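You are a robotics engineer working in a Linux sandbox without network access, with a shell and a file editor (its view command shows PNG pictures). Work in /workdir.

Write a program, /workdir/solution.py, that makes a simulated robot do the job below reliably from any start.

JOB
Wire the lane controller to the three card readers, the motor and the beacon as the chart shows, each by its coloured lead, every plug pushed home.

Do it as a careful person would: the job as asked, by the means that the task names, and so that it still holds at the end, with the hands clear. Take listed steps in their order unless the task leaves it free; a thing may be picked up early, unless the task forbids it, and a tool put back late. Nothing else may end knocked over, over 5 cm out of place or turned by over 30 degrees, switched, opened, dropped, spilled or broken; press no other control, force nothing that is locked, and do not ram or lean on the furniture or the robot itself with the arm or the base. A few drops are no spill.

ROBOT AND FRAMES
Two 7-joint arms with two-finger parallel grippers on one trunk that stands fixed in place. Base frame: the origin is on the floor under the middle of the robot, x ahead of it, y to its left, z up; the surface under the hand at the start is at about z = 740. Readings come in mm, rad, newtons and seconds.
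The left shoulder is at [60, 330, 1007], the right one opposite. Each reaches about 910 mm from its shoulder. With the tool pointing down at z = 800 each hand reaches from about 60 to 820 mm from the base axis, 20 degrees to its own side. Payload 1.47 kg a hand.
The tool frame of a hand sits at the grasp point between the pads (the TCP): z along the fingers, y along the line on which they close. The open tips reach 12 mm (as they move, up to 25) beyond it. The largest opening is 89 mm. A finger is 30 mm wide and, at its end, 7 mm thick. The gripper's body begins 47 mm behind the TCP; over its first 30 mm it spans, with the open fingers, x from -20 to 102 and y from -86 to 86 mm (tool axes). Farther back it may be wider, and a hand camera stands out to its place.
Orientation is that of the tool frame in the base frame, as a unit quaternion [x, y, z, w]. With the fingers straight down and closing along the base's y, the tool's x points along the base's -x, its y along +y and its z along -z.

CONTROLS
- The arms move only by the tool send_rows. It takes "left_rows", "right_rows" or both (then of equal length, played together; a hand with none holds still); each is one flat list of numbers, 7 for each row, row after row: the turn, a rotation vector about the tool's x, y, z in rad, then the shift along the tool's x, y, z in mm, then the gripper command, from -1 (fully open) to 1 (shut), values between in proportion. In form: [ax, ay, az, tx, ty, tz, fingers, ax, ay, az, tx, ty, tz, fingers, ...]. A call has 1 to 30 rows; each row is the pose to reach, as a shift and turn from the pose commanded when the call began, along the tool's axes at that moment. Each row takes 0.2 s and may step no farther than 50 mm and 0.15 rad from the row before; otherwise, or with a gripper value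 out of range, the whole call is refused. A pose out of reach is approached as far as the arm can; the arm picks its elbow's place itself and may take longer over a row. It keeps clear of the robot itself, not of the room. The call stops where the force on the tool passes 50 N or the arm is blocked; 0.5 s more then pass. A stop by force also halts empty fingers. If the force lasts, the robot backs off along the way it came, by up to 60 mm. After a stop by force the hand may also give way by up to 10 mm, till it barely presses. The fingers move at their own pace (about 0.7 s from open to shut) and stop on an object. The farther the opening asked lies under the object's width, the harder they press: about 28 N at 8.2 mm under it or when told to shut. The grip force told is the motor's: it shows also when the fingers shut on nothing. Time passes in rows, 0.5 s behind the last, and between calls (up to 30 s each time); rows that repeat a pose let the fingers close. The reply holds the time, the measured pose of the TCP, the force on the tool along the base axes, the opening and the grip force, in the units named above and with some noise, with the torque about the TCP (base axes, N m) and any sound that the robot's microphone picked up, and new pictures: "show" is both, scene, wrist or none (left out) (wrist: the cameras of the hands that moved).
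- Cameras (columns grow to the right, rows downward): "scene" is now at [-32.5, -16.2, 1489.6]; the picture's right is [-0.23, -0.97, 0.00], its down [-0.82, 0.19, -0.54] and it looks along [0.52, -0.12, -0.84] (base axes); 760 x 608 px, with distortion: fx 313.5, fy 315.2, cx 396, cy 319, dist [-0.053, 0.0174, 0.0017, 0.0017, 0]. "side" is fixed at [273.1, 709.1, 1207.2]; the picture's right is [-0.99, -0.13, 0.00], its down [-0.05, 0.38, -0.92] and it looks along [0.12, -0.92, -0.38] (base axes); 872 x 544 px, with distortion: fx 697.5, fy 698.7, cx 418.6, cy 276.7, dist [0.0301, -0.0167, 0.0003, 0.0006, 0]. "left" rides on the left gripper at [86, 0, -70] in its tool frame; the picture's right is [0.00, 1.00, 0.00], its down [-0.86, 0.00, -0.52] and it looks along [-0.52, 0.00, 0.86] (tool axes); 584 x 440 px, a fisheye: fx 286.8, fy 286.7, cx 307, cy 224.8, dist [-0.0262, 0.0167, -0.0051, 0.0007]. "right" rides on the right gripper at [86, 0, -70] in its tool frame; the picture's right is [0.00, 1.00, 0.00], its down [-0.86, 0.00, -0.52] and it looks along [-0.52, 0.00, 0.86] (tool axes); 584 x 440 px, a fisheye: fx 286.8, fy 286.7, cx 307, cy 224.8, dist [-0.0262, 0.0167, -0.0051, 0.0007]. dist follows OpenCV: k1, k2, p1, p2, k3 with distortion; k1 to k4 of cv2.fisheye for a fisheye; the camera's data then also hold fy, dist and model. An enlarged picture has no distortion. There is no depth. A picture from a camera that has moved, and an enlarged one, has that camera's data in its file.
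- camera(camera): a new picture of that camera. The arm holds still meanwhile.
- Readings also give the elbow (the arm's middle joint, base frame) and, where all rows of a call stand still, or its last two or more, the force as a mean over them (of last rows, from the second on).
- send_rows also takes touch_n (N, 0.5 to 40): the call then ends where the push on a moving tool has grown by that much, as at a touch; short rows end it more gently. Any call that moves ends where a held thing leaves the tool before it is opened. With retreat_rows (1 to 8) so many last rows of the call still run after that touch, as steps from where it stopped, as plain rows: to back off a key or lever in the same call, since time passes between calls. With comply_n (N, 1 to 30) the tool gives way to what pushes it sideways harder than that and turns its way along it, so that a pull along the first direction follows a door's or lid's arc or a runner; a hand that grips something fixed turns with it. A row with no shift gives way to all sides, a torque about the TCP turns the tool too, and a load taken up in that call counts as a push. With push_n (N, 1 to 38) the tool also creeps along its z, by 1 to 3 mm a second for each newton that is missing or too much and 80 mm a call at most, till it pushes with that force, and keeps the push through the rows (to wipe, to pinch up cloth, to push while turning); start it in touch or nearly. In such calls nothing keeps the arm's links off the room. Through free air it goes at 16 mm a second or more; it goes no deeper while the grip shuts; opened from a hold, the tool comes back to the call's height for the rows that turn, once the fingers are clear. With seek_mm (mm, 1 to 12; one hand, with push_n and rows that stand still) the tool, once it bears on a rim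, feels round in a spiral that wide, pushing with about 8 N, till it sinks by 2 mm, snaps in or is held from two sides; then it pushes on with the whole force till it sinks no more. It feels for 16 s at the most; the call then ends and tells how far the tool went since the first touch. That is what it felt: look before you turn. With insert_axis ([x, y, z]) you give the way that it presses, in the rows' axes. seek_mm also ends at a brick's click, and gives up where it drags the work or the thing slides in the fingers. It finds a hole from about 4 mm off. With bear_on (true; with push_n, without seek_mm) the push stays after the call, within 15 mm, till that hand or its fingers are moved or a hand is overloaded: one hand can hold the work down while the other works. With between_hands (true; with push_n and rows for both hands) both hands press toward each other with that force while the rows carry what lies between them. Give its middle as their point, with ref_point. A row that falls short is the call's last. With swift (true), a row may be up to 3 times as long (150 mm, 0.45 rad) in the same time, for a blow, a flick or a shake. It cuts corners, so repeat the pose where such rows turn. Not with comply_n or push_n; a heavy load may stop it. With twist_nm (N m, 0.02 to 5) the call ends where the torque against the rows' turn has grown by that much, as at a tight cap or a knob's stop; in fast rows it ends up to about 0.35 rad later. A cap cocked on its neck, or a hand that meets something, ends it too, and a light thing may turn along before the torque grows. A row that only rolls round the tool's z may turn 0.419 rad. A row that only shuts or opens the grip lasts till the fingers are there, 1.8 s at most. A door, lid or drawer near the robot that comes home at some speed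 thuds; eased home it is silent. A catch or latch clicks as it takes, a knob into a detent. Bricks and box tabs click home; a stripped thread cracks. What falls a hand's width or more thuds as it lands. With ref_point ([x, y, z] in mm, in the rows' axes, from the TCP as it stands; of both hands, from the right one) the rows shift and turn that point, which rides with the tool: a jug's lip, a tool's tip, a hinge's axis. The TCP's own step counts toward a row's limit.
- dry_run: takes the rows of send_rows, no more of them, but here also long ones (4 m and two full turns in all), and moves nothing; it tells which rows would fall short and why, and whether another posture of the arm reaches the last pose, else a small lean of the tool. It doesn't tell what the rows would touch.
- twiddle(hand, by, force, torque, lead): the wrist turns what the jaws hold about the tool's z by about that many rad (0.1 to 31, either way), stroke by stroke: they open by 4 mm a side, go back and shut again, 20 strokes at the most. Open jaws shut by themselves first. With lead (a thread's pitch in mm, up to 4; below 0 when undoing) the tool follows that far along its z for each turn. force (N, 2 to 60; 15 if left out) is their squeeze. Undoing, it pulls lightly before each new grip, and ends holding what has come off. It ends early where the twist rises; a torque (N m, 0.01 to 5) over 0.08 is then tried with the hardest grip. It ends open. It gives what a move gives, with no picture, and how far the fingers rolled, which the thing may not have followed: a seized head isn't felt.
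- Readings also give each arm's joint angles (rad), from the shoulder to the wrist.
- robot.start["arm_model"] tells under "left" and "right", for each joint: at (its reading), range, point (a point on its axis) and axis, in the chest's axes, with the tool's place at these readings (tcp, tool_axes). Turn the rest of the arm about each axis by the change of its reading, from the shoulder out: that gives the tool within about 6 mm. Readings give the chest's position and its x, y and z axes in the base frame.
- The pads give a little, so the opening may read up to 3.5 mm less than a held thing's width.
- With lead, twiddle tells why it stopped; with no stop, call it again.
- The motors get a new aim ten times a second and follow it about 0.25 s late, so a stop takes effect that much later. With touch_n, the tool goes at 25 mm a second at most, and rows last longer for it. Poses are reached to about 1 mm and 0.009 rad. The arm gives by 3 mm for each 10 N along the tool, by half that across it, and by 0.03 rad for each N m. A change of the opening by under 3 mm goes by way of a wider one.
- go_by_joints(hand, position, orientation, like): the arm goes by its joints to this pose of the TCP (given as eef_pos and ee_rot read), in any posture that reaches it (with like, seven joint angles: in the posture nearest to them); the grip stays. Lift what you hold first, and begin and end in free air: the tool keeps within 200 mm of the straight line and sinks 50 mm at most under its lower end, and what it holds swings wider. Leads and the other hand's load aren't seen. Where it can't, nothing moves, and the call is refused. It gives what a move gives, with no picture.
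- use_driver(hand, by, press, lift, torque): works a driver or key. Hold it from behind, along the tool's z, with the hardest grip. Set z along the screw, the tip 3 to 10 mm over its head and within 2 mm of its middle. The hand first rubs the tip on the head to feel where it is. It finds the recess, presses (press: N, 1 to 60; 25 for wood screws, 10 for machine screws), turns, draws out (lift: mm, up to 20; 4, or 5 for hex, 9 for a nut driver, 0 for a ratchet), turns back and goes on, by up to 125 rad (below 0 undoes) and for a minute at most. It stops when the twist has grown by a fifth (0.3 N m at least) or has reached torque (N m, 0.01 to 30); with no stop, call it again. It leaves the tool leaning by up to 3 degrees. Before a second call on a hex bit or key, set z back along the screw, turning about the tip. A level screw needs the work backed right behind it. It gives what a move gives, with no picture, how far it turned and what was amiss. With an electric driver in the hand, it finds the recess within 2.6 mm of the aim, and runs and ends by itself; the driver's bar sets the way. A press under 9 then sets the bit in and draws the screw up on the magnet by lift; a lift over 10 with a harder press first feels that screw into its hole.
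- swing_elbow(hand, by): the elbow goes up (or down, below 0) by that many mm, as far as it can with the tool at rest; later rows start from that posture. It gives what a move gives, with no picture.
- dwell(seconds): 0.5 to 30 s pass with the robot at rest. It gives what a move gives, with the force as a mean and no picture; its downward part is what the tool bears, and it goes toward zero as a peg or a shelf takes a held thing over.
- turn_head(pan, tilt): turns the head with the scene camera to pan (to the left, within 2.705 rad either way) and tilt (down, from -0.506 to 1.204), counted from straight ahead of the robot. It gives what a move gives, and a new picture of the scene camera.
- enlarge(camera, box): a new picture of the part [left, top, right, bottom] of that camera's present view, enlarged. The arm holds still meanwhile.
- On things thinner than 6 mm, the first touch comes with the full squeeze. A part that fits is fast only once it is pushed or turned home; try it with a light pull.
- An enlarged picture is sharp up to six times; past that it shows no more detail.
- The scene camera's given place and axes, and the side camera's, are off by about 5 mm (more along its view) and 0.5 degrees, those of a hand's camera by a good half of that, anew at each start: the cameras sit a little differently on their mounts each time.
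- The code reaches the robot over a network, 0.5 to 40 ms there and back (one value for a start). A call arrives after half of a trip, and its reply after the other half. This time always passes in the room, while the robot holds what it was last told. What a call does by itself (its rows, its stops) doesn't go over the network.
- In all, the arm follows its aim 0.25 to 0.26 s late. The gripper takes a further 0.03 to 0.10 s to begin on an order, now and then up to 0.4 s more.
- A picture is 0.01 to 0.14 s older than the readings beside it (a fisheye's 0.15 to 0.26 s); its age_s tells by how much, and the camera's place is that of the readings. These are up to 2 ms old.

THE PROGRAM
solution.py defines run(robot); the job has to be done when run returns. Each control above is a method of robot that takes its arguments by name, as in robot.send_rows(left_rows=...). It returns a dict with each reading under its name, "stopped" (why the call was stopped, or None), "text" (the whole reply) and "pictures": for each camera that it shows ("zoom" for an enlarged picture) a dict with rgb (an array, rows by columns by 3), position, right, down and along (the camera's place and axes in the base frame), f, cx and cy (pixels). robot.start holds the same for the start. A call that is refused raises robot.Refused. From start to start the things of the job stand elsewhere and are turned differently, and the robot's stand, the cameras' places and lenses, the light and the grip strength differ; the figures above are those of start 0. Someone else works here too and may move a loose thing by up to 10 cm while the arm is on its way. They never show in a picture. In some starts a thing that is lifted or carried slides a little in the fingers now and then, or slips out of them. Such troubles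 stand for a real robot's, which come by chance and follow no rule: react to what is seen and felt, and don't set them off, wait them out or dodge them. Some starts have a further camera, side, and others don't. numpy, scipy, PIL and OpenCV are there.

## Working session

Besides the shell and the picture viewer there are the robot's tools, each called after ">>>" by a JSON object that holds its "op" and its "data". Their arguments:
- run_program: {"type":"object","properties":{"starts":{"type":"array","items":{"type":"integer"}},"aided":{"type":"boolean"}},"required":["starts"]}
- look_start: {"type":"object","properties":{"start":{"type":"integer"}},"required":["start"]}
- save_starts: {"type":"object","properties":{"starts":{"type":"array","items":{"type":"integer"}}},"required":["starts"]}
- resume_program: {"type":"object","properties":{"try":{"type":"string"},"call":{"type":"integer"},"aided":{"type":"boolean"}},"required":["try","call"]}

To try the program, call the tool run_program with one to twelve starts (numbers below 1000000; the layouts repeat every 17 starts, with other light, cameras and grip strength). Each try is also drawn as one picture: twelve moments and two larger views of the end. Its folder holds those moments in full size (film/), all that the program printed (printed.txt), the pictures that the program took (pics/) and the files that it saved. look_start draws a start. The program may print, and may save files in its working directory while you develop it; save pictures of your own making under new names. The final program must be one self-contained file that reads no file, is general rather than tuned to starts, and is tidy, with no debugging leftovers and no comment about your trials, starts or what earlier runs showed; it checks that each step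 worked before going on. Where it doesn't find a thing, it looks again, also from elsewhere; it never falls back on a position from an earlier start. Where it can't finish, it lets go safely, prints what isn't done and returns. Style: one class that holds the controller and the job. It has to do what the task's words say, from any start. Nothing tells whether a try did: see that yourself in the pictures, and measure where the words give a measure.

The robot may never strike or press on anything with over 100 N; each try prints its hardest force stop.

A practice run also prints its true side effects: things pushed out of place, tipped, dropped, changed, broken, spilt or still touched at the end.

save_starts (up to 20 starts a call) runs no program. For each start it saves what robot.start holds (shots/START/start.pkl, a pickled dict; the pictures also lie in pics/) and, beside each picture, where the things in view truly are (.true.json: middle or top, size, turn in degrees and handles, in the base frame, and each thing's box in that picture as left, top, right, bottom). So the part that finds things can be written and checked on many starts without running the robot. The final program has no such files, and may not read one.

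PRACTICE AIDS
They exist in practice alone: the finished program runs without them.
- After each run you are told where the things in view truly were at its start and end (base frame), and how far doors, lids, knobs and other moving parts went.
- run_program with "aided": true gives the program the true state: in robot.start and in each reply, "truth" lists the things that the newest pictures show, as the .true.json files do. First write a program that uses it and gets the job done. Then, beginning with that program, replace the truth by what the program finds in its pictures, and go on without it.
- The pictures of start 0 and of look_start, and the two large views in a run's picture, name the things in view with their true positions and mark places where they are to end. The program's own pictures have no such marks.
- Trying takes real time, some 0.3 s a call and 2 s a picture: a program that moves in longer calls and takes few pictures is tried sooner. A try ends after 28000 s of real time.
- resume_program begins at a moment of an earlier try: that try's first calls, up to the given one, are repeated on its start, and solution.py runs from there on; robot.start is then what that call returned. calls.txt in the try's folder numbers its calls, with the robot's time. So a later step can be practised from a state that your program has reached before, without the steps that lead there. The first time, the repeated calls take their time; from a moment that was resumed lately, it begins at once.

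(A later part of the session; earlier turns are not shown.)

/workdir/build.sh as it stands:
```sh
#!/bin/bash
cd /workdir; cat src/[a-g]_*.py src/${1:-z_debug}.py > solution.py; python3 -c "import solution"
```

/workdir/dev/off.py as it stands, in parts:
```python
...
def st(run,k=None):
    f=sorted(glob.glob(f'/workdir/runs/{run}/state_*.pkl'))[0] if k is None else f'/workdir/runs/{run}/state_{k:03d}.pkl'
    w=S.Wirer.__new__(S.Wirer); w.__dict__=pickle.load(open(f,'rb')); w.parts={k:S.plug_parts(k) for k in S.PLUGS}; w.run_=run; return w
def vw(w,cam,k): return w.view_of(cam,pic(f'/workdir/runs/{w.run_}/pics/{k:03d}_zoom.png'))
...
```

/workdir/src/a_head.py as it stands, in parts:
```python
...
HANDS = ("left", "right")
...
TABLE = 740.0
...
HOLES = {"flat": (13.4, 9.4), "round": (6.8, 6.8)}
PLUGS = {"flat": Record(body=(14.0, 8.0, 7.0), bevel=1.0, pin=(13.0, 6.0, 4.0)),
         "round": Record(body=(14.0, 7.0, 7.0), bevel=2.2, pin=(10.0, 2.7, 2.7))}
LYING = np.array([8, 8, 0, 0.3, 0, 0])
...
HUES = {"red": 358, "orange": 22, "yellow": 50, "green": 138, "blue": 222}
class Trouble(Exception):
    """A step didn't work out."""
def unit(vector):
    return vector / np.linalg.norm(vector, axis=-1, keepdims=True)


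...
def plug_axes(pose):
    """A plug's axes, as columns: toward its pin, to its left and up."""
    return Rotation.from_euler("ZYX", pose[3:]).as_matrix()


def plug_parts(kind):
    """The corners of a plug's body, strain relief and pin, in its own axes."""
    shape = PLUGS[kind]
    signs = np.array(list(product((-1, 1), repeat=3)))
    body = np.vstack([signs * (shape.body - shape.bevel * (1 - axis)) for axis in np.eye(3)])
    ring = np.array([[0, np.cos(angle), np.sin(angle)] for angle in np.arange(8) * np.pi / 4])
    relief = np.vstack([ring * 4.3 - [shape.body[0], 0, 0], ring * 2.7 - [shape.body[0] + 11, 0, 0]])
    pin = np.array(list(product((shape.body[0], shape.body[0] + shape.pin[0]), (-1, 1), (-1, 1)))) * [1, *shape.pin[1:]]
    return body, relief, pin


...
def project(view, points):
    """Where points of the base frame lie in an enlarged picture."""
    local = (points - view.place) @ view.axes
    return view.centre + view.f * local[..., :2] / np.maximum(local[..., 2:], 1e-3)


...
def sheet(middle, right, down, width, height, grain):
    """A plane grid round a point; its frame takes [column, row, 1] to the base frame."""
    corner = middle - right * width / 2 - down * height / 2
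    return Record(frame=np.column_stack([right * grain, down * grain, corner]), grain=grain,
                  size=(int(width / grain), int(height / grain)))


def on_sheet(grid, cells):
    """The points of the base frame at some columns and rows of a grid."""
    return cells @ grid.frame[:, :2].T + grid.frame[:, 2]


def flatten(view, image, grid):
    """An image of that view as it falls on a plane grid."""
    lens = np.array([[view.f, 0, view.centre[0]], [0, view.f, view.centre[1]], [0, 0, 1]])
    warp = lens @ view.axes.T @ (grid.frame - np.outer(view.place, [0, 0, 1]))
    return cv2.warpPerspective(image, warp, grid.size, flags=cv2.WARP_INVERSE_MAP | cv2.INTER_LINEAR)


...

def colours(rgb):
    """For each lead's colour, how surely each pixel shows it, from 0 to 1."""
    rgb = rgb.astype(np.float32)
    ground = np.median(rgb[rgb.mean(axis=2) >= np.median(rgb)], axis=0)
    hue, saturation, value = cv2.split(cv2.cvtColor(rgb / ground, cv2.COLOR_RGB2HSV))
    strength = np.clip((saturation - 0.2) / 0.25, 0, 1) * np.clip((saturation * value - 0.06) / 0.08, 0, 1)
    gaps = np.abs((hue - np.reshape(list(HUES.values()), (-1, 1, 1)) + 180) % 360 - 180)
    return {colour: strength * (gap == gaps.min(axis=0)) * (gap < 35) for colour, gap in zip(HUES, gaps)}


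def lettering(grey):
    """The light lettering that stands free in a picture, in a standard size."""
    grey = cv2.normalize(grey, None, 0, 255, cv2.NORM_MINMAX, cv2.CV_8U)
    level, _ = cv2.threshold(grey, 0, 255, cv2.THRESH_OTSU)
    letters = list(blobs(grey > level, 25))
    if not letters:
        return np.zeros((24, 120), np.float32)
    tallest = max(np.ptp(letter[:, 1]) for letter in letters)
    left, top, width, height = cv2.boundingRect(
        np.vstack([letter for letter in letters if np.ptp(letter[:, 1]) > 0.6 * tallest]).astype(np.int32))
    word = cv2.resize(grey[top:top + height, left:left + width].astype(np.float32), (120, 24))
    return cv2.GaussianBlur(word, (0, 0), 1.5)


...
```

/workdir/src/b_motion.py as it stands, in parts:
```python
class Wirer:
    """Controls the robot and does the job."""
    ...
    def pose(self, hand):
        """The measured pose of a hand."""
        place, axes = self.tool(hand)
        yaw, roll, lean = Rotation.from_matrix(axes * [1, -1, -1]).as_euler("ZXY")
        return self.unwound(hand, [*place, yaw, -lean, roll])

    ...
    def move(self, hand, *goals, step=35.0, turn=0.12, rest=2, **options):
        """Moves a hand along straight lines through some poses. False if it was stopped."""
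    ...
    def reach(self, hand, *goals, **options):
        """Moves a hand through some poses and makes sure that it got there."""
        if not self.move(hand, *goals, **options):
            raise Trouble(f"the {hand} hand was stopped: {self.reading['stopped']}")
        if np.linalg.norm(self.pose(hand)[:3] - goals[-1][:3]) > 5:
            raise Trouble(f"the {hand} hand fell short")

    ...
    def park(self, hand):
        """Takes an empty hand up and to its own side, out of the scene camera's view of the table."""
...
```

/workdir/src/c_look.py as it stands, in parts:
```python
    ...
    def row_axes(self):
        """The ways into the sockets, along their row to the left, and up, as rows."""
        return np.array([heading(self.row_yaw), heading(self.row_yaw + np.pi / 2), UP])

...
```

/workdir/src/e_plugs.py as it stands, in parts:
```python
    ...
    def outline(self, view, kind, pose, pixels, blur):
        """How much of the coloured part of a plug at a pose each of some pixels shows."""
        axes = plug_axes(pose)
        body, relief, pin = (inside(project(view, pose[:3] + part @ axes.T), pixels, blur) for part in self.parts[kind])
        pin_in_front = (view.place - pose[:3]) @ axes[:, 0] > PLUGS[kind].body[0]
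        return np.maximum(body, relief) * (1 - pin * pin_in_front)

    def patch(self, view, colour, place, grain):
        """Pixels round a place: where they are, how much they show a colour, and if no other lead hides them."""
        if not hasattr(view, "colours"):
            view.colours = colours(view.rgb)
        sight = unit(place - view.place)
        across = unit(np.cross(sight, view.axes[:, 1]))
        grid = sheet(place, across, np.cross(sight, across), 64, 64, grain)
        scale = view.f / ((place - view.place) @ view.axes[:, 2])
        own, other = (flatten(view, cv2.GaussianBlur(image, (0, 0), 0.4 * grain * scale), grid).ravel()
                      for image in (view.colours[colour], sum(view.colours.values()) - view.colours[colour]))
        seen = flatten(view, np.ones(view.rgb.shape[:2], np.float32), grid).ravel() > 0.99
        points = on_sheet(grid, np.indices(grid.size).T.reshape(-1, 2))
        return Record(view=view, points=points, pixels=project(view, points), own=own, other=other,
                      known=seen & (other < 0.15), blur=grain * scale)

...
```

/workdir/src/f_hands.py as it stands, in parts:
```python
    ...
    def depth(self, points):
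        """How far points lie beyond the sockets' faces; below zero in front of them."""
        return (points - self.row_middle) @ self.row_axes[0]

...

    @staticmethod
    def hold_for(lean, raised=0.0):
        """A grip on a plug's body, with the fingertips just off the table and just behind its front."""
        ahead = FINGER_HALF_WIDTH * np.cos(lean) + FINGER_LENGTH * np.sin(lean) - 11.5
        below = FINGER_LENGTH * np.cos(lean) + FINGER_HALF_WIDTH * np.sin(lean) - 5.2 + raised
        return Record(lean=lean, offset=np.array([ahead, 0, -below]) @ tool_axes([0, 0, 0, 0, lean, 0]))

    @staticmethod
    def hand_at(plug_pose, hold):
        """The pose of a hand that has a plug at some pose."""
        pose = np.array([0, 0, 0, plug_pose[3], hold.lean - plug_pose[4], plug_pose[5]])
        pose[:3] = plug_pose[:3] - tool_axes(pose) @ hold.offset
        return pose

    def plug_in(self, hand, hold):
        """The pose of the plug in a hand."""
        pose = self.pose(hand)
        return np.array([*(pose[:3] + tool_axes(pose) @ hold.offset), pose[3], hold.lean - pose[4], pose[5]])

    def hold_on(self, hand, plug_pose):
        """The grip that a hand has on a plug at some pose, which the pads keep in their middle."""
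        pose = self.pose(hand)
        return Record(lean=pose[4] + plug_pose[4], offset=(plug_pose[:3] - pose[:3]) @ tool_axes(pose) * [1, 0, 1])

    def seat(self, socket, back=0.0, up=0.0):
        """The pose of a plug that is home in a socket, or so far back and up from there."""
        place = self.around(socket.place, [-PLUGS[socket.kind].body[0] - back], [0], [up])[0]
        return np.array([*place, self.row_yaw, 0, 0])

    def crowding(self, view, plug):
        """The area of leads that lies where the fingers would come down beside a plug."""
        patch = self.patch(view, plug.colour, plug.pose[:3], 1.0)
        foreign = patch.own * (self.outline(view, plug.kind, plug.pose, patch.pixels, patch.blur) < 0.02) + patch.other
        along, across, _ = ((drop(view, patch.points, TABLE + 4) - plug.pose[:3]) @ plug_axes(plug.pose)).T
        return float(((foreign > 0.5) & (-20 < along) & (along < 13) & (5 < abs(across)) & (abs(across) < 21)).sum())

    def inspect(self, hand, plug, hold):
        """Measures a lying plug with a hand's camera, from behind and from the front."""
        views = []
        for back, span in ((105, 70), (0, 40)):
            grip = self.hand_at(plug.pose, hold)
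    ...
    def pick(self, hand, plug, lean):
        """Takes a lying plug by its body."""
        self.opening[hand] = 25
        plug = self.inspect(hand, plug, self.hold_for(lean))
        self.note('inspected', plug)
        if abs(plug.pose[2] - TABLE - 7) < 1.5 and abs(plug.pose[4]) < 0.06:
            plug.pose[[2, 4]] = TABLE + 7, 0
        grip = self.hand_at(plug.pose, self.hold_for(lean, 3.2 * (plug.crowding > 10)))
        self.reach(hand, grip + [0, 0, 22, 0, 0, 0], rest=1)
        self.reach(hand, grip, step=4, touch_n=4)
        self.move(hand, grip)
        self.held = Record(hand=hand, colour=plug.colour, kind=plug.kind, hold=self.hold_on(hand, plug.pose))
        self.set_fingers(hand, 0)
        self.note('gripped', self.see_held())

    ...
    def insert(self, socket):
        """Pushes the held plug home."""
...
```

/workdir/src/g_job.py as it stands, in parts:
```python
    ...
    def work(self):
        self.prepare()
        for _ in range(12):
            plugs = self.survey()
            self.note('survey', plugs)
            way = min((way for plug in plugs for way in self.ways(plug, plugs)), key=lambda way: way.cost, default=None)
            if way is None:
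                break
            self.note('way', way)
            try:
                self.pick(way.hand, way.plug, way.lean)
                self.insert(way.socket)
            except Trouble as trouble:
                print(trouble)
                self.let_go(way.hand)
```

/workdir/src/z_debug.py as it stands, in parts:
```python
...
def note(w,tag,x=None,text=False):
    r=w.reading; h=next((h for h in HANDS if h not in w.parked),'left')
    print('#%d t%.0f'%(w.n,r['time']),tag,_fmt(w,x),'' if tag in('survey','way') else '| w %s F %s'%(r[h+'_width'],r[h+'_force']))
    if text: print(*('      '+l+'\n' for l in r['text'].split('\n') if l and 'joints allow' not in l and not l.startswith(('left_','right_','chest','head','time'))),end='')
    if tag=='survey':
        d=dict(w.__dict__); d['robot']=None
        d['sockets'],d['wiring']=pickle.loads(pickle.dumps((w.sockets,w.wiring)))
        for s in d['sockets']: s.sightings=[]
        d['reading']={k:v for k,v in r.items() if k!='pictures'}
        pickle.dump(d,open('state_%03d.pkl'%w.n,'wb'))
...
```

View /workdir/v/t.png

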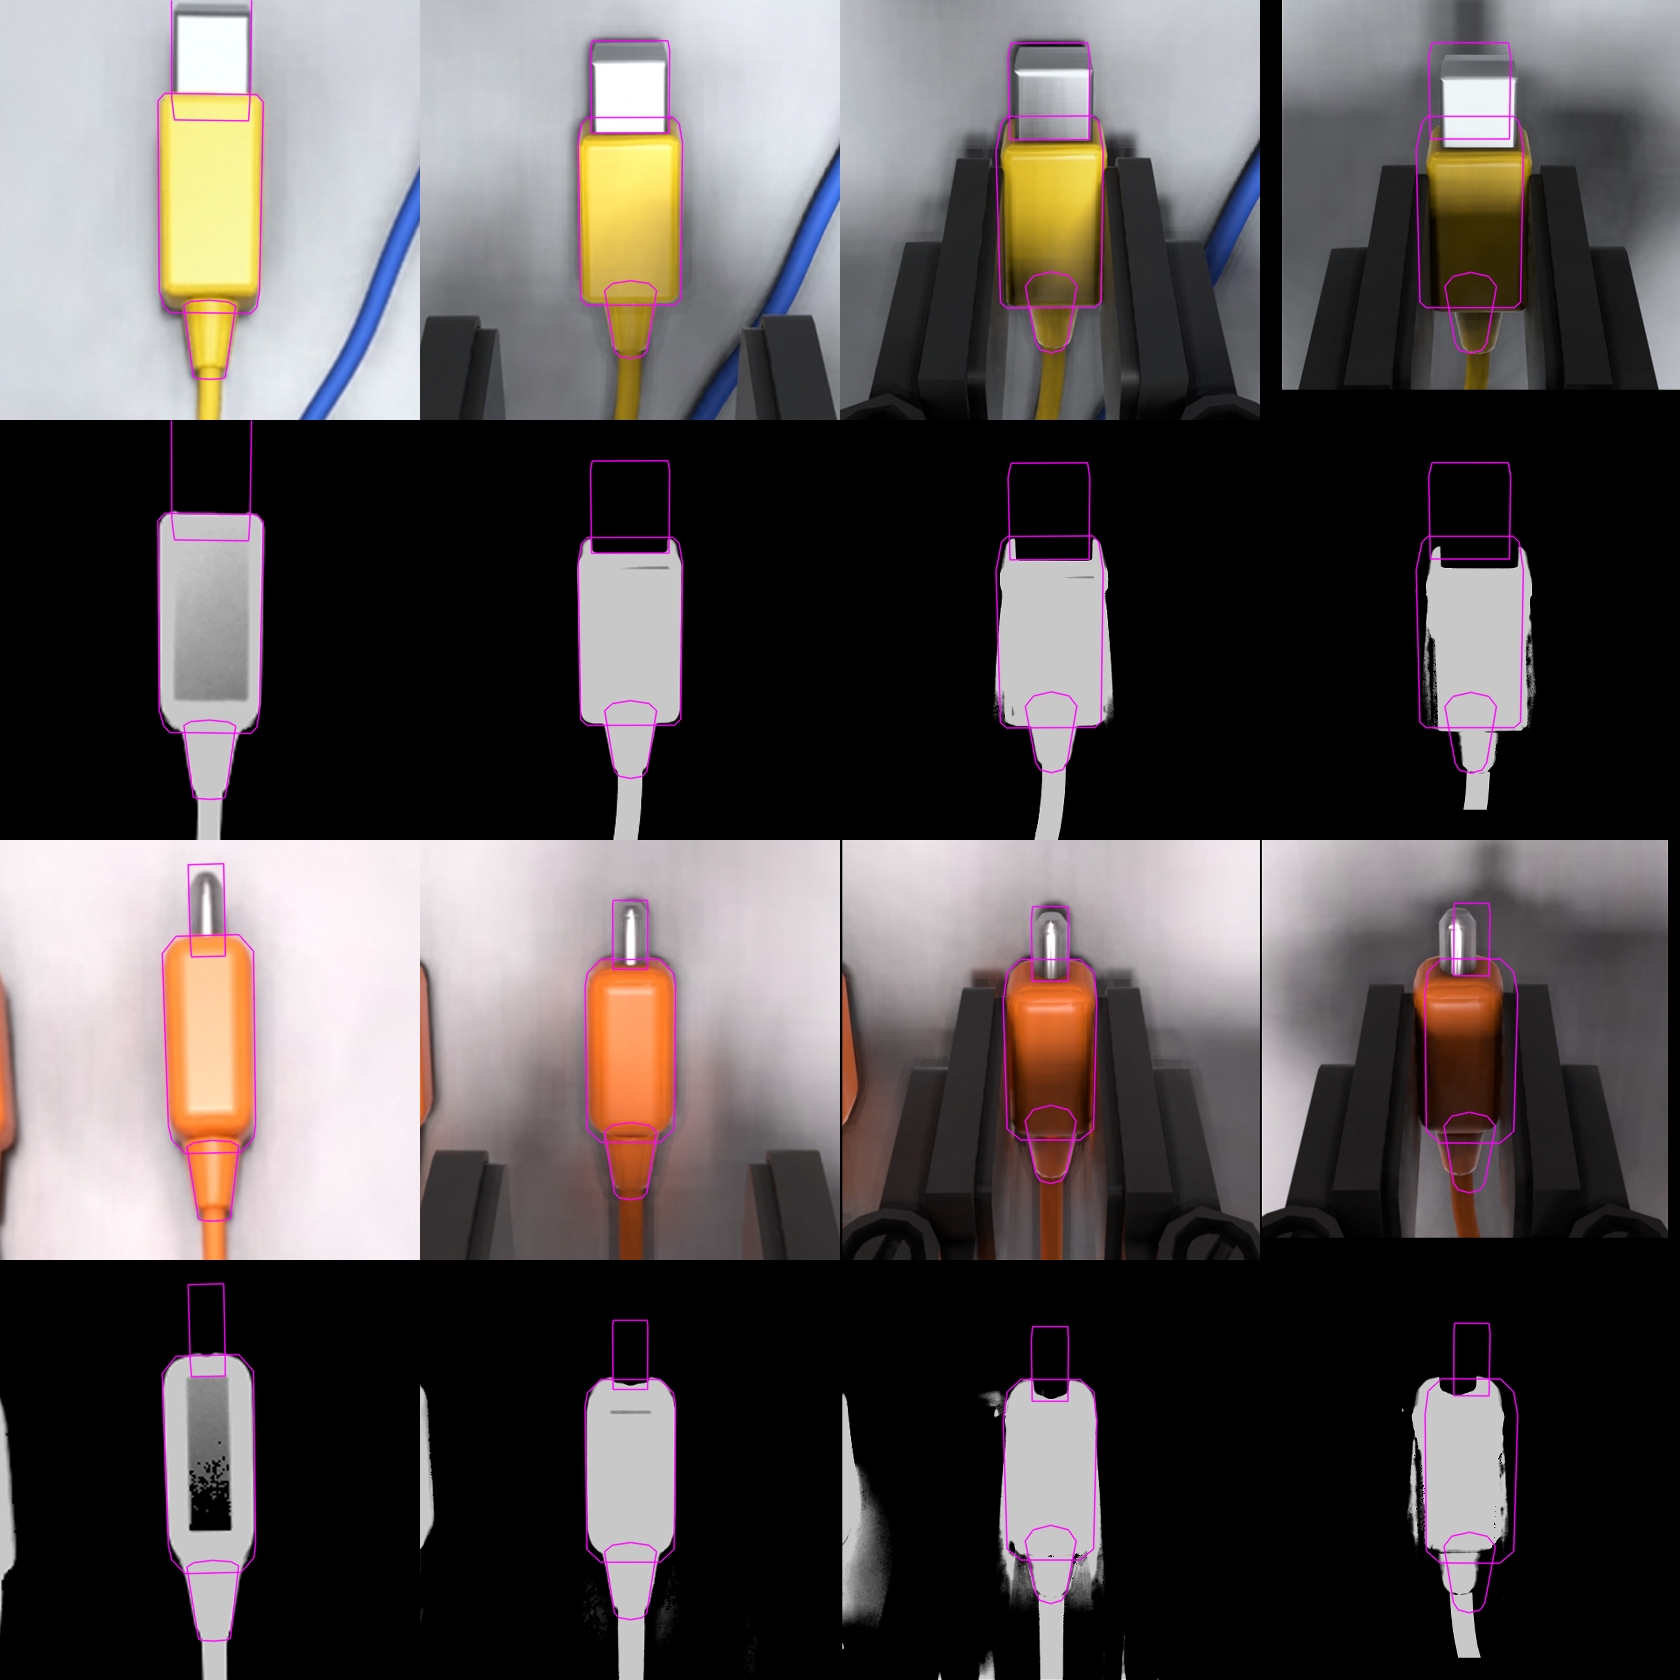

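```bash
cd /workdir; cat > src/z_exp.py <<'E'
np.set_printoptions(precision=2,suppress=True,linewidth=220)
def run(robot):
    w=Wirer(robot)
    def say(h):
        r=w.reading; print(r['time'],w.pose(h),r[h+'_joint angles'],[l for l in r['text'].split('\n') if l and not l.startswith(('left_','right_','chest','head','time'))])
    for h in HANDS: w.park(h); say(h)
    h='left'
    for p,kw in (([563,106,831,-1.59,.26,0],dict(step=45,turn=.14)),([578,16,831,-1.06,.26,0],dict(step=45,turn=.14)),([578,16,831,-1.06,.26,0],dict(step=30,turn=.1))):
        p=np.array(p); print(p)
        w.move(h,p+[0,0,40,0,0,0],p,rest=3,**kw); say(h)
        w.move(h,p); say(h)
        w.park(h); say(h)
E
./build.sh z_exp
```

```text
(no output)
```

>>> {"op": "run_program", "data": {"starts": [3]}}

```text
start 3: the program ran to its end; ended at 37 s after 12 calls; force stops 0; side effects: none; picture: runs/011_start3/film.png
truly, at the start (base frame, mm): yellow lead middle [596.0, 38.0, 743.0]; yellow plug middle [600.0, -103.0, 747.0], turned -151.0 degrees; yellow plug middle [635.0, -84.0, 747.0], turned -151.0 degrees; green lead middle [452.0, 238.0, 743.0]; green plug middle [452.0, 98.0, 747.0], turned -172.0 degrees; green plug middle [491.0, 104.0, 747.0], turned -172.0 degrees; blue lead middle [552.0, 148.0, 743.0]; blue plug middle [527.0, -7.0, 747.0], turned 178.0 degrees; blue plug middle [567.0, -8.0, 747.0], turned 178.0 degrees; red lead middle [482.0, -255.0, 743.0]; red plug middle [490.0, -118.0, 747.0], turned -12.0 degrees; red plug middle [529.0, -126.0, 747.0], turned -12.0 degrees; orange lead middle [616.0, -335.0, 743.0]; orange plug middle [559.0, -210.0, 747.0], turned 16.0 degrees; orange plug middle [598.0, -199.0, 747.0], turned 16.0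 degrees
truly, at the end (base frame, mm): yellow lead middle [596.0, 38.0, 743.0]; yellow plug middle [600.0, -103.0, 747.0], turned -151.0 degrees; yellow plug middle [635.0, -84.0, 747.0], turned -151.0 degrees; green lead middle [452.0, 238.0, 743.0]; green plug middle [452.0, 98.0, 747.0], turned -172.0 degrees; green plug middle [491.0, 104.0, 747.0], turned -172.0 degrees; blue lead middle [552.0, 148.0, 743.0]; blue plug middle [527.0, -7.0, 747.0], turned 178.0 degrees; blue plug middle [567.0, -8.0, 747.0], turned 178.0 degrees; red lead middle [482.0, -255.0, 743.0]; red plug middle [490.0, -118.0, 747.0], turned -12.0 degrees; red plug middle [529.0, -126.0, 747.0], turned -12.0 degrees; orange lead middle [616.0, -335.0, 743.0]; orange plug middle [559.0, -210.0, 747.0], turned 16.0 degrees; orange plug middle [598.0, -199.0, 747.0], turned 16.0 degrees
3.1 [ 299.6  499.7 1019.7    0.    -0.     0. ] [-0.147, -0.693, -0.354, 2.447, -0.23, 1.363, -0.374] []
6.1 [ 300.3 -500.1 1020.3   -0.    -0.     0. ] [-0.157, -0.688, -0.351, 2.443, -0.223, 1.361, -0.384] []
[563.   106.   831.    -1.59   0.26   0.  ]
10.2 [565.3  104.6  828.9   -1.59   0.26  -0.  ] [0.466, 0.407, -0.126, 1.955, 0.438, 0.749, -1.555] ["left joints allow a turn about the tool's z of: [2.443, -4.887]"]
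11.3 [562.2  106.9  831.9   -1.59   0.27   0.  ] [0.461, 0.386, -0.124, 1.979, 0.449, 0.737, -1.569] ["left joints allow a turn about the tool's z of: [1.571, -4.887]"]
15.6 [ 300.3   499.8  1022.3    -0.01   -0.      0.  ] [-0.14, -0.693, -0.358, 2.438, -0.232, 1.37, -0.377] ["left joints allow a turn about the tool's z of: [4.014, -5.061]"]
[578.    16.   831.    -1.06   0.26   0.  ]
20.3 [578.    18.9  828.4   -1.06   0.26   0.  ] [0.415, 0.482, 0.105, 1.89, 0.168, 0.557, -0.688] ["left joints allow a turn about the tool's z of: [3.142, -4.189]"]
21.4 [577.9   16.5  831.9   -1.06   0.26   0.  ] [0.419, 0.478, 0.105, 1.883, 0.166, 0.565, -0.682] ["left joints allow a turn about the tool's z of: [3.142, -4.189]"]
24.9 [ 302.3  498.8 1025.1   -0.    -0.     0. ] [-0.127, -0.689, -0.361, 2.428, -0.234, 1.375, -0.368] ["left joints allow a turn about the tool's z of: [4.014, -5.061]"]
[578.    16.   831.    -1.06   0.26   0.  ]
32.5 [579.3   11.9  830.2   -1.06   0.25  -0.  ] [0.429, 0.494, 0.099, 1.861, 0.159, 0.578, -0.674] ["left joints allow a turn about the tool's z of: [3.142, -4.189]"]
33.6 [576.7   16.4  830.5   -1.06   0.27   0.  ] [0.417, 0.476, 0.106, 1.894, 0.171, 0.553, -0.689] ["left joints allow a turn about the tool's z of: [3.142, -4.189]"]
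37.0 [ 299.3   500.7  1028.      0.     -0.01   -0.  ] [-0.124, -0.693, -0.368, 2.419, -0.237, 1.393, -0.367] ["left joints allow a turn about the tool's z of: [4.014, -5.061]"]
```

```bash
cd /workdir; cut -c1-420 runs/011_start3/printed.txt
```

```text
3.1 [ 299.6  499.7 1019.7    0.    -0.     0. ] [-0.147, -0.693, -0.354, 2.447, -0.23, 1.363, -0.374] []
6.1 [ 300.3 -500.1 1020.3   -0.    -0.     0. ] [-0.157, -0.688, -0.351, 2.443, -0.223, 1.361, -0.384] []
[563.   106.   831.    -1.59   0.26   0.  ]
10.2 [565.3  104.6  828.9   -1.59   0.26  -0.  ] [0.466, 0.407, -0.126, 1.955, 0.438, 0.749, -1.555] ["left joints allow a turn about the tool's z of: [2.443, -4.887]"]
11.3 [562.2  106.9  831.9   -1.59   0.27   0.  ] [0.461, 0.386, -0.124, 1.979, 0.449, 0.737, -1.569] ["left joints allow a turn about the tool's z of: [1.571, -4.887]"]
15.6 [ 300.3   499.8  1022.3    -0.01   -0.      0.  ] [-0.14, -0.693, -0.358, 2.438, -0.232, 1.37, -0.377] ["left joints allow a turn about the tool's z of: [4.014, -5.061]"]
[578.    16.   831.    -1.06   0.26   0.  ]
20.3 [578.    18.9  828.4   -1.06   0.26   0.  ] [0.415, 0.482, 0.105, 1.89, 0.168, 0.557, -0.688] ["left joints allow a turn about the tool's z of: [3.142, -4.189]"]
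21.4 [577.9   16.5  831.9   -1.06   0.26   0.  ] [0.419, 0.478, 0.105, 1.883, 0.166, 0.565, -0.682] ["left joints allow a turn about the tool's z of: [3.142, -4.189]"]
24.9 [ 302.3  498.8 1025.1   -0.    -0.     0. ] [-0.127, -0.689, -0.361, 2.428, -0.234, 1.375, -0.368] ["left joints allow a turn about the tool's z of: [4.014, -5.061]"]
[578.    16.   831.    -1.06   0.26   0.  ]
32.5 [579.3   11.9  830.2   -1.06   0.25  -0.  ] [0.429, 0.494, 0.099, 1.861, 0.159, 0.578, -0.674] ["left joints allow a turn about the tool's z of: [3.142, -4.189]"]
33.6 [576.7   16.4  830.5   -1.06   0.27   0.  ] [0.417, 0.476, 0.106, 1.894, 0.171, 0.553, -0.689] ["left joints allow a turn about the tool's z of: [3.142, -4.189]"]
37.0 [ 299.3   500.7  1028.      0.     -0.01   -0.  ] [-0.124, -0.693, -0.368, 2.419, -0.237, 1.393, -0.367] ["left joints allow a turn about the tool's z of: [4.014, -5.061]"]
```

```bash
cd /workdir; rm -f v/t.png; python3 - <<'E'
s=open('src/b_motion.py').read()
s=s.replace('''        if not self.move(hand, *goals, **options):
            raise Trouble(f"the {hand} hand was stopped: {self.reading['stopped']}")
        if np.linalg.norm(self.pose(hand)[:3] - goals[-1][:3]) > 5:''','''        distance = np.linalg.norm(self.pose(hand)[:3] - goals[-1][:3])
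        if not self.move(hand, *goals, **options):
            raise Trouble(f"the {hand} hand was stopped: {self.reading['stopped']}")
        if np.linalg.norm(self.pose(hand)[:3] - goals[-1][:3]) > 5 + 0.02 * distance:''')
open('src/b_motion.py','w').write(s)
s=open('src/a_head.py').read()
s=s.replace('bevel=1.0','rounding=2.0').replace('bevel=2.2','rounding=4.2')
s=s.replace('''    body = np.vstack([signs * (shape.body - shape.bevel * (1 - axis)) for axis in np.eye(3)])
''','''    bulges = unit(np.array(list(product((0, 1), repeat=3))[1:]))
    body = np.vstack([signs * (shape.body - shape.rounding * (1 - bulge)) for bulge in bulges])
''').replace("ring * 4.3 - [shape.body[0], 0, 0], ring * 2.7 - [shape.body[0] + 11, 0, 0]","ring * 4.0 - [shape.body[0], 0, 0], ring * 2.6 - [shape.body[0] + 10, 0, 0]")
a=s.index('def colours'); b=s.index('def lettering')
s=s[:a]+'''def colours(rgb):
    """For each lead's colour, how surely each pixel shows it, from 0 to 1.

    Glare pales a colour and shifts its hue, so pale pixels in glare take the hue of those round them.
    """
    some = rgb[::4, ::4].reshape(-1, 3)
    ground = np.median(some[some.sum(axis=1) >= np.median(some.sum(axis=1))], axis=0)
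    hue, saturation, value = cv2.split(cv2.cvtColor((rgb / ground).astype(np.float32), cv2.COLOR_RGB2HSV))
    glare = rgb.max(axis=2) > 248
    strength = (np.clip((saturation - np.where(glare, 0.12, 0.22)) / 0.2, 0, 1)
                * np.clip((saturation * value - 0.06) / 0.08, 0, 1)).astype(np.float32)
    gaps = np.abs((np.arange(361) - np.reshape(list(HUES.values()), (-1, 1)) + 180) % 360 - 180)
    nearest = np.where(gaps.min(axis=0) < 35, gaps.argmin(axis=0), -1)[hue.astype(int)]
    weight = strength * saturation ** 4
    votes = [cv2.blur(weight * (nearest == index), (41, 41)) for index in range(len(HUES))]
    swap = glare & (saturation < 0.5) & (nearest == list(HUES).index("yellow"))
    nearest[swap & (votes[list(HUES).index("orange")] > votes[list(HUES).index("yellow")])] = list(HUES).index("orange")
    return {colour: strength * (nearest == index) for index, colour in enumerate(HUES)}


'''+s[b:]
s=s.replace('''    weight = strength * saturation ** 4
    votes = [cv2.blur(weight * (nearest == index), (41, 41)) for index in range(len(HUES))]
    swap = glare & (saturation < 0.5) & (nearest == list(HUES).index("yellow"))
    nearest[swap & (votes[list(HUES).index("orange")] > votes[list(HUES).index("yellow")])] = list(HUES).index("orange")
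    return {colour: strength * (nearest == index) for index, colour in enumerate(HUES)}
''','''    shares = {colour: strength * (nearest == index) for index, colour in enumerate(HUES)}
    amid_orange = cv2.blur((shares["orange"] - shares["yellow"]) * saturation ** 4, (41, 41)) > 0
    paled = shares["yellow"] * (glare & amid_orange & (saturation < 0.5))
    return {**shares, "orange": shares["orange"] + paled, "yellow": shares["yellow"] - paled}
''').replace("Glare pales a colour and shifts its hue, so pale pixels in glare take the hue of those round them.","Glare pales a colour and turns orange to yellow, so pale yellow in the midst of orange counts as orange.")
open('src/a_head.py','w').write(s)
s=open('src/e_plugs.py').read()
a=s.index('    def patch')
s=s[:a]+'''    @staticmethod
    def shares(view, colour):
        """How much each pixel of a view shows a lead's colour, another lead's, and anything at all."""
        if not hasattr(view, "colours"):
            view.colours = colours(view.rgb)
            view.leads = sum(view.colours.values())
        return cv2.merge([view.colours[colour], view.leads - view.colours[colour], np.ones_like(view.leads)])

    def patch(self, view, colour, place, grain):
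        """The pixels round a place, and how much they show a lead's colour and that of other leads."""
        sight = unit(place - view.place)
        across = unit(np.cross(sight, view.axes[:, 1]))
        fine = sheet(place, across, np.cross(sight, across), 60, 60, grain / 3)
        shares = cv2.blur(flatten(view, self.shares(view, colour), fine), (3, 3))[1::3, 1::3].reshape(-1, 3)
        points = on_sheet(fine, np.indices(fine.size).T[1::3, 1::3].reshape(-1, 2))
        own, other, seen = shares.T
        return Record(view=view, points=points, pixels=project(view, points), own=own, other=other,
                      known=(seen > 0.99) & (other < 0.15), scale=view.f / ((place - view.place) @ view.axes[:, 2]))

    def fit_plug(self, views, colour, guess, doubt, grains=(1.5, 0.6)):
        """Fits a plug's outline to pictures, from a guess with a doubt for each of its six values."""
        kind, pose, free = self.wiring[colour][0].kind, np.array(guess, float), np.flatnonzero(doubt)

        def drawn(patch, blur, part=slice(None)):
            return self.outline(patch.view, kind, pose, patch.pixels[part], blur * patch.scale)

        def misses(changes, patches, grain):
            pose[free] = guess[free] + changes * doubt[free]
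            return np.concatenate([changes * 0.5] + [drawn(patch, 0.8 * grain, patch.near) - patch.own[patch.near]
                                                     for patch in patches])

        changes = np.zeros(len(free))
        for grain in grains:
            patches = [self.patch(view, colour, pose[:3], grain) for view in views]
            for patch in patches:
                patch.near = patch.known & (drawn(patch, 3 * grain) > 0.05)
            changes = least_squares(misses, changes, args=(patches, grain), ftol=1e-3, max_nfev=15).x
            pose[free] = guess[free] + changes * doubt[free]
        fits, hidden = [], []
        for patch in patches:
            model, near = drawn(patch, 0.8 * grain), patch.known & (drawn(patch, 3) > 0.1)
            fits.append(np.minimum(model, patch.own)[near].sum() / (np.maximum(model, patch.own)[near].sum() + 1e-6))
            hidden.append(model @ patch.other / model.sum())
        return Record(colour=colour, kind=kind, pose=pose, fit=min(fits), hidden=max(hidden))

    def find_plugs(self, view, colour, grid):
        """The plugs of a colour that lie on a level grid in front of the sockets, the clearest first."""
        own, other, _ = (image.astype(np.uint8) for image in cv2.split(flatten(view, self.shares(view, colour), grid) + 0.6))
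        disc = cv2.getStructuringElement(cv2.MORPH_ELLIPSE, (int(9 / grid.grain) | 1,) * 2)
        thickness = cv2.distanceTransform(own | cv2.morphologyEx(own, cv2.MORPH_CLOSE, disc) & other, cv2.DIST_L2, 5)
        kind, plugs = self.wiring[colour][0].kind, []
        for _ in range(8):
            _, most, _, peak = cv2.minMaxLoc(thickness)
            if most * grid.grain < 5:
                break
            core = np.argwhere(thickness > most - 1.5 / grid.grain)[:, ::-1]
            cell = core[np.linalg.norm(core - peak, axis=1) * grid.grain < 16].mean(axis=0)
            cv2.circle(thickness, np.round(cell).astype(int), int(13 / grid.grain), 0, -1)
            place = on_sheet(grid, cell)
            if self.depth(place) > 0:
                continue
            patch = self.patch(view, colour, place, 1.5)
            worth = (patch.own - 0.5) * patch.known
            guesses = [np.array([*place, yaw, 0, 0]) for yaw in np.arange(16) * np.pi / 8]
            best = max(guesses, key=lambda pose: self.outline(view, kind, pose, patch.pixels, patch.scale) @ worth)
            rough = max((self.fit_plug([view], colour, best + [0, 0, 0, turn, 0, 0], LYING, (1.5,))
                         for turn in (0, np.pi)), key=lambda plug: plug.fit)
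            plug = self.fit_plug([view], colour, rough.pose, LYING, (0.9,))
            if plug.fit > 0.6 and all(np.linalg.norm(plug.pose[:3] - known.pose[:3]) > 11 for known in plugs):
                plugs.append(plug)
        return sorted(plugs, key=lambda plug: -plug.fit)

'''
open('src/e_plugs.py','w').write(s)
s=open('src/f_hands.py').read()
s=s.replace("patch.pixels, patch.blur) < 0.02)","patch.pixels, patch.scale) < 0.02)")
s=s.replace("if abs(plug.pose[2] - TABLE - 7) < 1.5 and abs(plug.pose[4]) < 0.06:","if abs(plug.pose[2] - TABLE - 7) < 1.5:")
open('src/f_hands.py','w').write(s)
s=open('src/z_debug.py').read()
s=s.replace('''    if text:''','''    if w.held and tag in('gripped','carried') and 'truth' in r:
        g=w.plug_in(w.held.hand,w.held.hold)
        T=[t for t in r['truth'] if t['name']==w.held.colour+' plug']
        if T:
            t=min(T,key=lambda t:np.linalg.norm(t['centre']-g[:3])); print('      TRUE',(t['centre']-g[:3])@plug_axes(g),t.get('tilt'),t.get('foot_top_z'))
    if text:''')
open('src/z_debug.py','w').write(s)
s=open('src/g_job.py').read()
s=s.replace("range(12)","range(13)")
open('src/g_job.py','w').write(s)
E
./build.sh; python3 - <<'E'
import sys,time; sys.path.insert(0,'dev')
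from off import *
w=st('010_start3'); rows=[]
for cam,col,ks,g in (('left','yellow',(69,71,77,81),[634.1,-82.5,747,5.22,0,0]),('left','yellow',(95,97,102,106),[599.8,105.2,747,5.09,0,0]),('right','orange',(118,120,125,129),[598.1,-199.1,747,1.85,0,0]),('right','orange',(148,150,155,159),[559.8,-212.1,747,1.74,0,0])):
    V=[vw(w,cam,k) for k in ks]; t=time.time()
    p=w.fit_plug(V[:2],col,np.array(g),S.PROPPED); print(p.pose*[1,1,1,57.3,57.3,1],p.fit,p.hidden,time.time()-t)
for k in (168,169):
    v=vw(w,'scene',k); t=time.time()
    g=S.sheet(w.row_middle*[1,1,0]+[-190,0,747],*w.row_axes[:2],440,1200,1.0)
    print([(c,p.pose[:2],round(p.fit,2)) for c in S.HUES for p in w.find_plugs(v,c,g)],time.time()-t)
E
```

```text
[634.13 -82.53 748.55 299.13   4.42   0.  ] 0.8914625434178018 0.0009380606091122717 1.3851499557495117
[599.81 105.13 748.16 291.59   3.74   0.  ] 0.9216450359811845 0.002767592358291605 0.19081330299377441
[ 598.02 -198.89  748.15  106.1     4.85    0.  ] 0.9010322430884726 0.0001220789006091217 0.2114429473876953
[ 559.77 -211.89  748.62   99.76    4.53    0.  ] 0.9129428779554903 0.0002706957710393198 0.19901561737060547
[('green', array([491.19, 105.17]), np.float64(0.93)), ('green', array([451.75,  99.43]), np.float64(0.9)), ('blue', array([527.23,  -5.66]), np.float64(0.92)), ('blue', array([567.18,  -6.7 ]), np.float64(0.92))] 2.474520444869995
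[('red', array([ 490.06, -118.66]), np.float64(0.91)), ('red', array([ 529.16, -126.77]), np.float64(0.9)), ('blue', array([527.36,  -5.76]), np.float64(0.94)), ('blue', array([567.31,  -6.84]), np.float64(0.93))] 1.12115478515625
```

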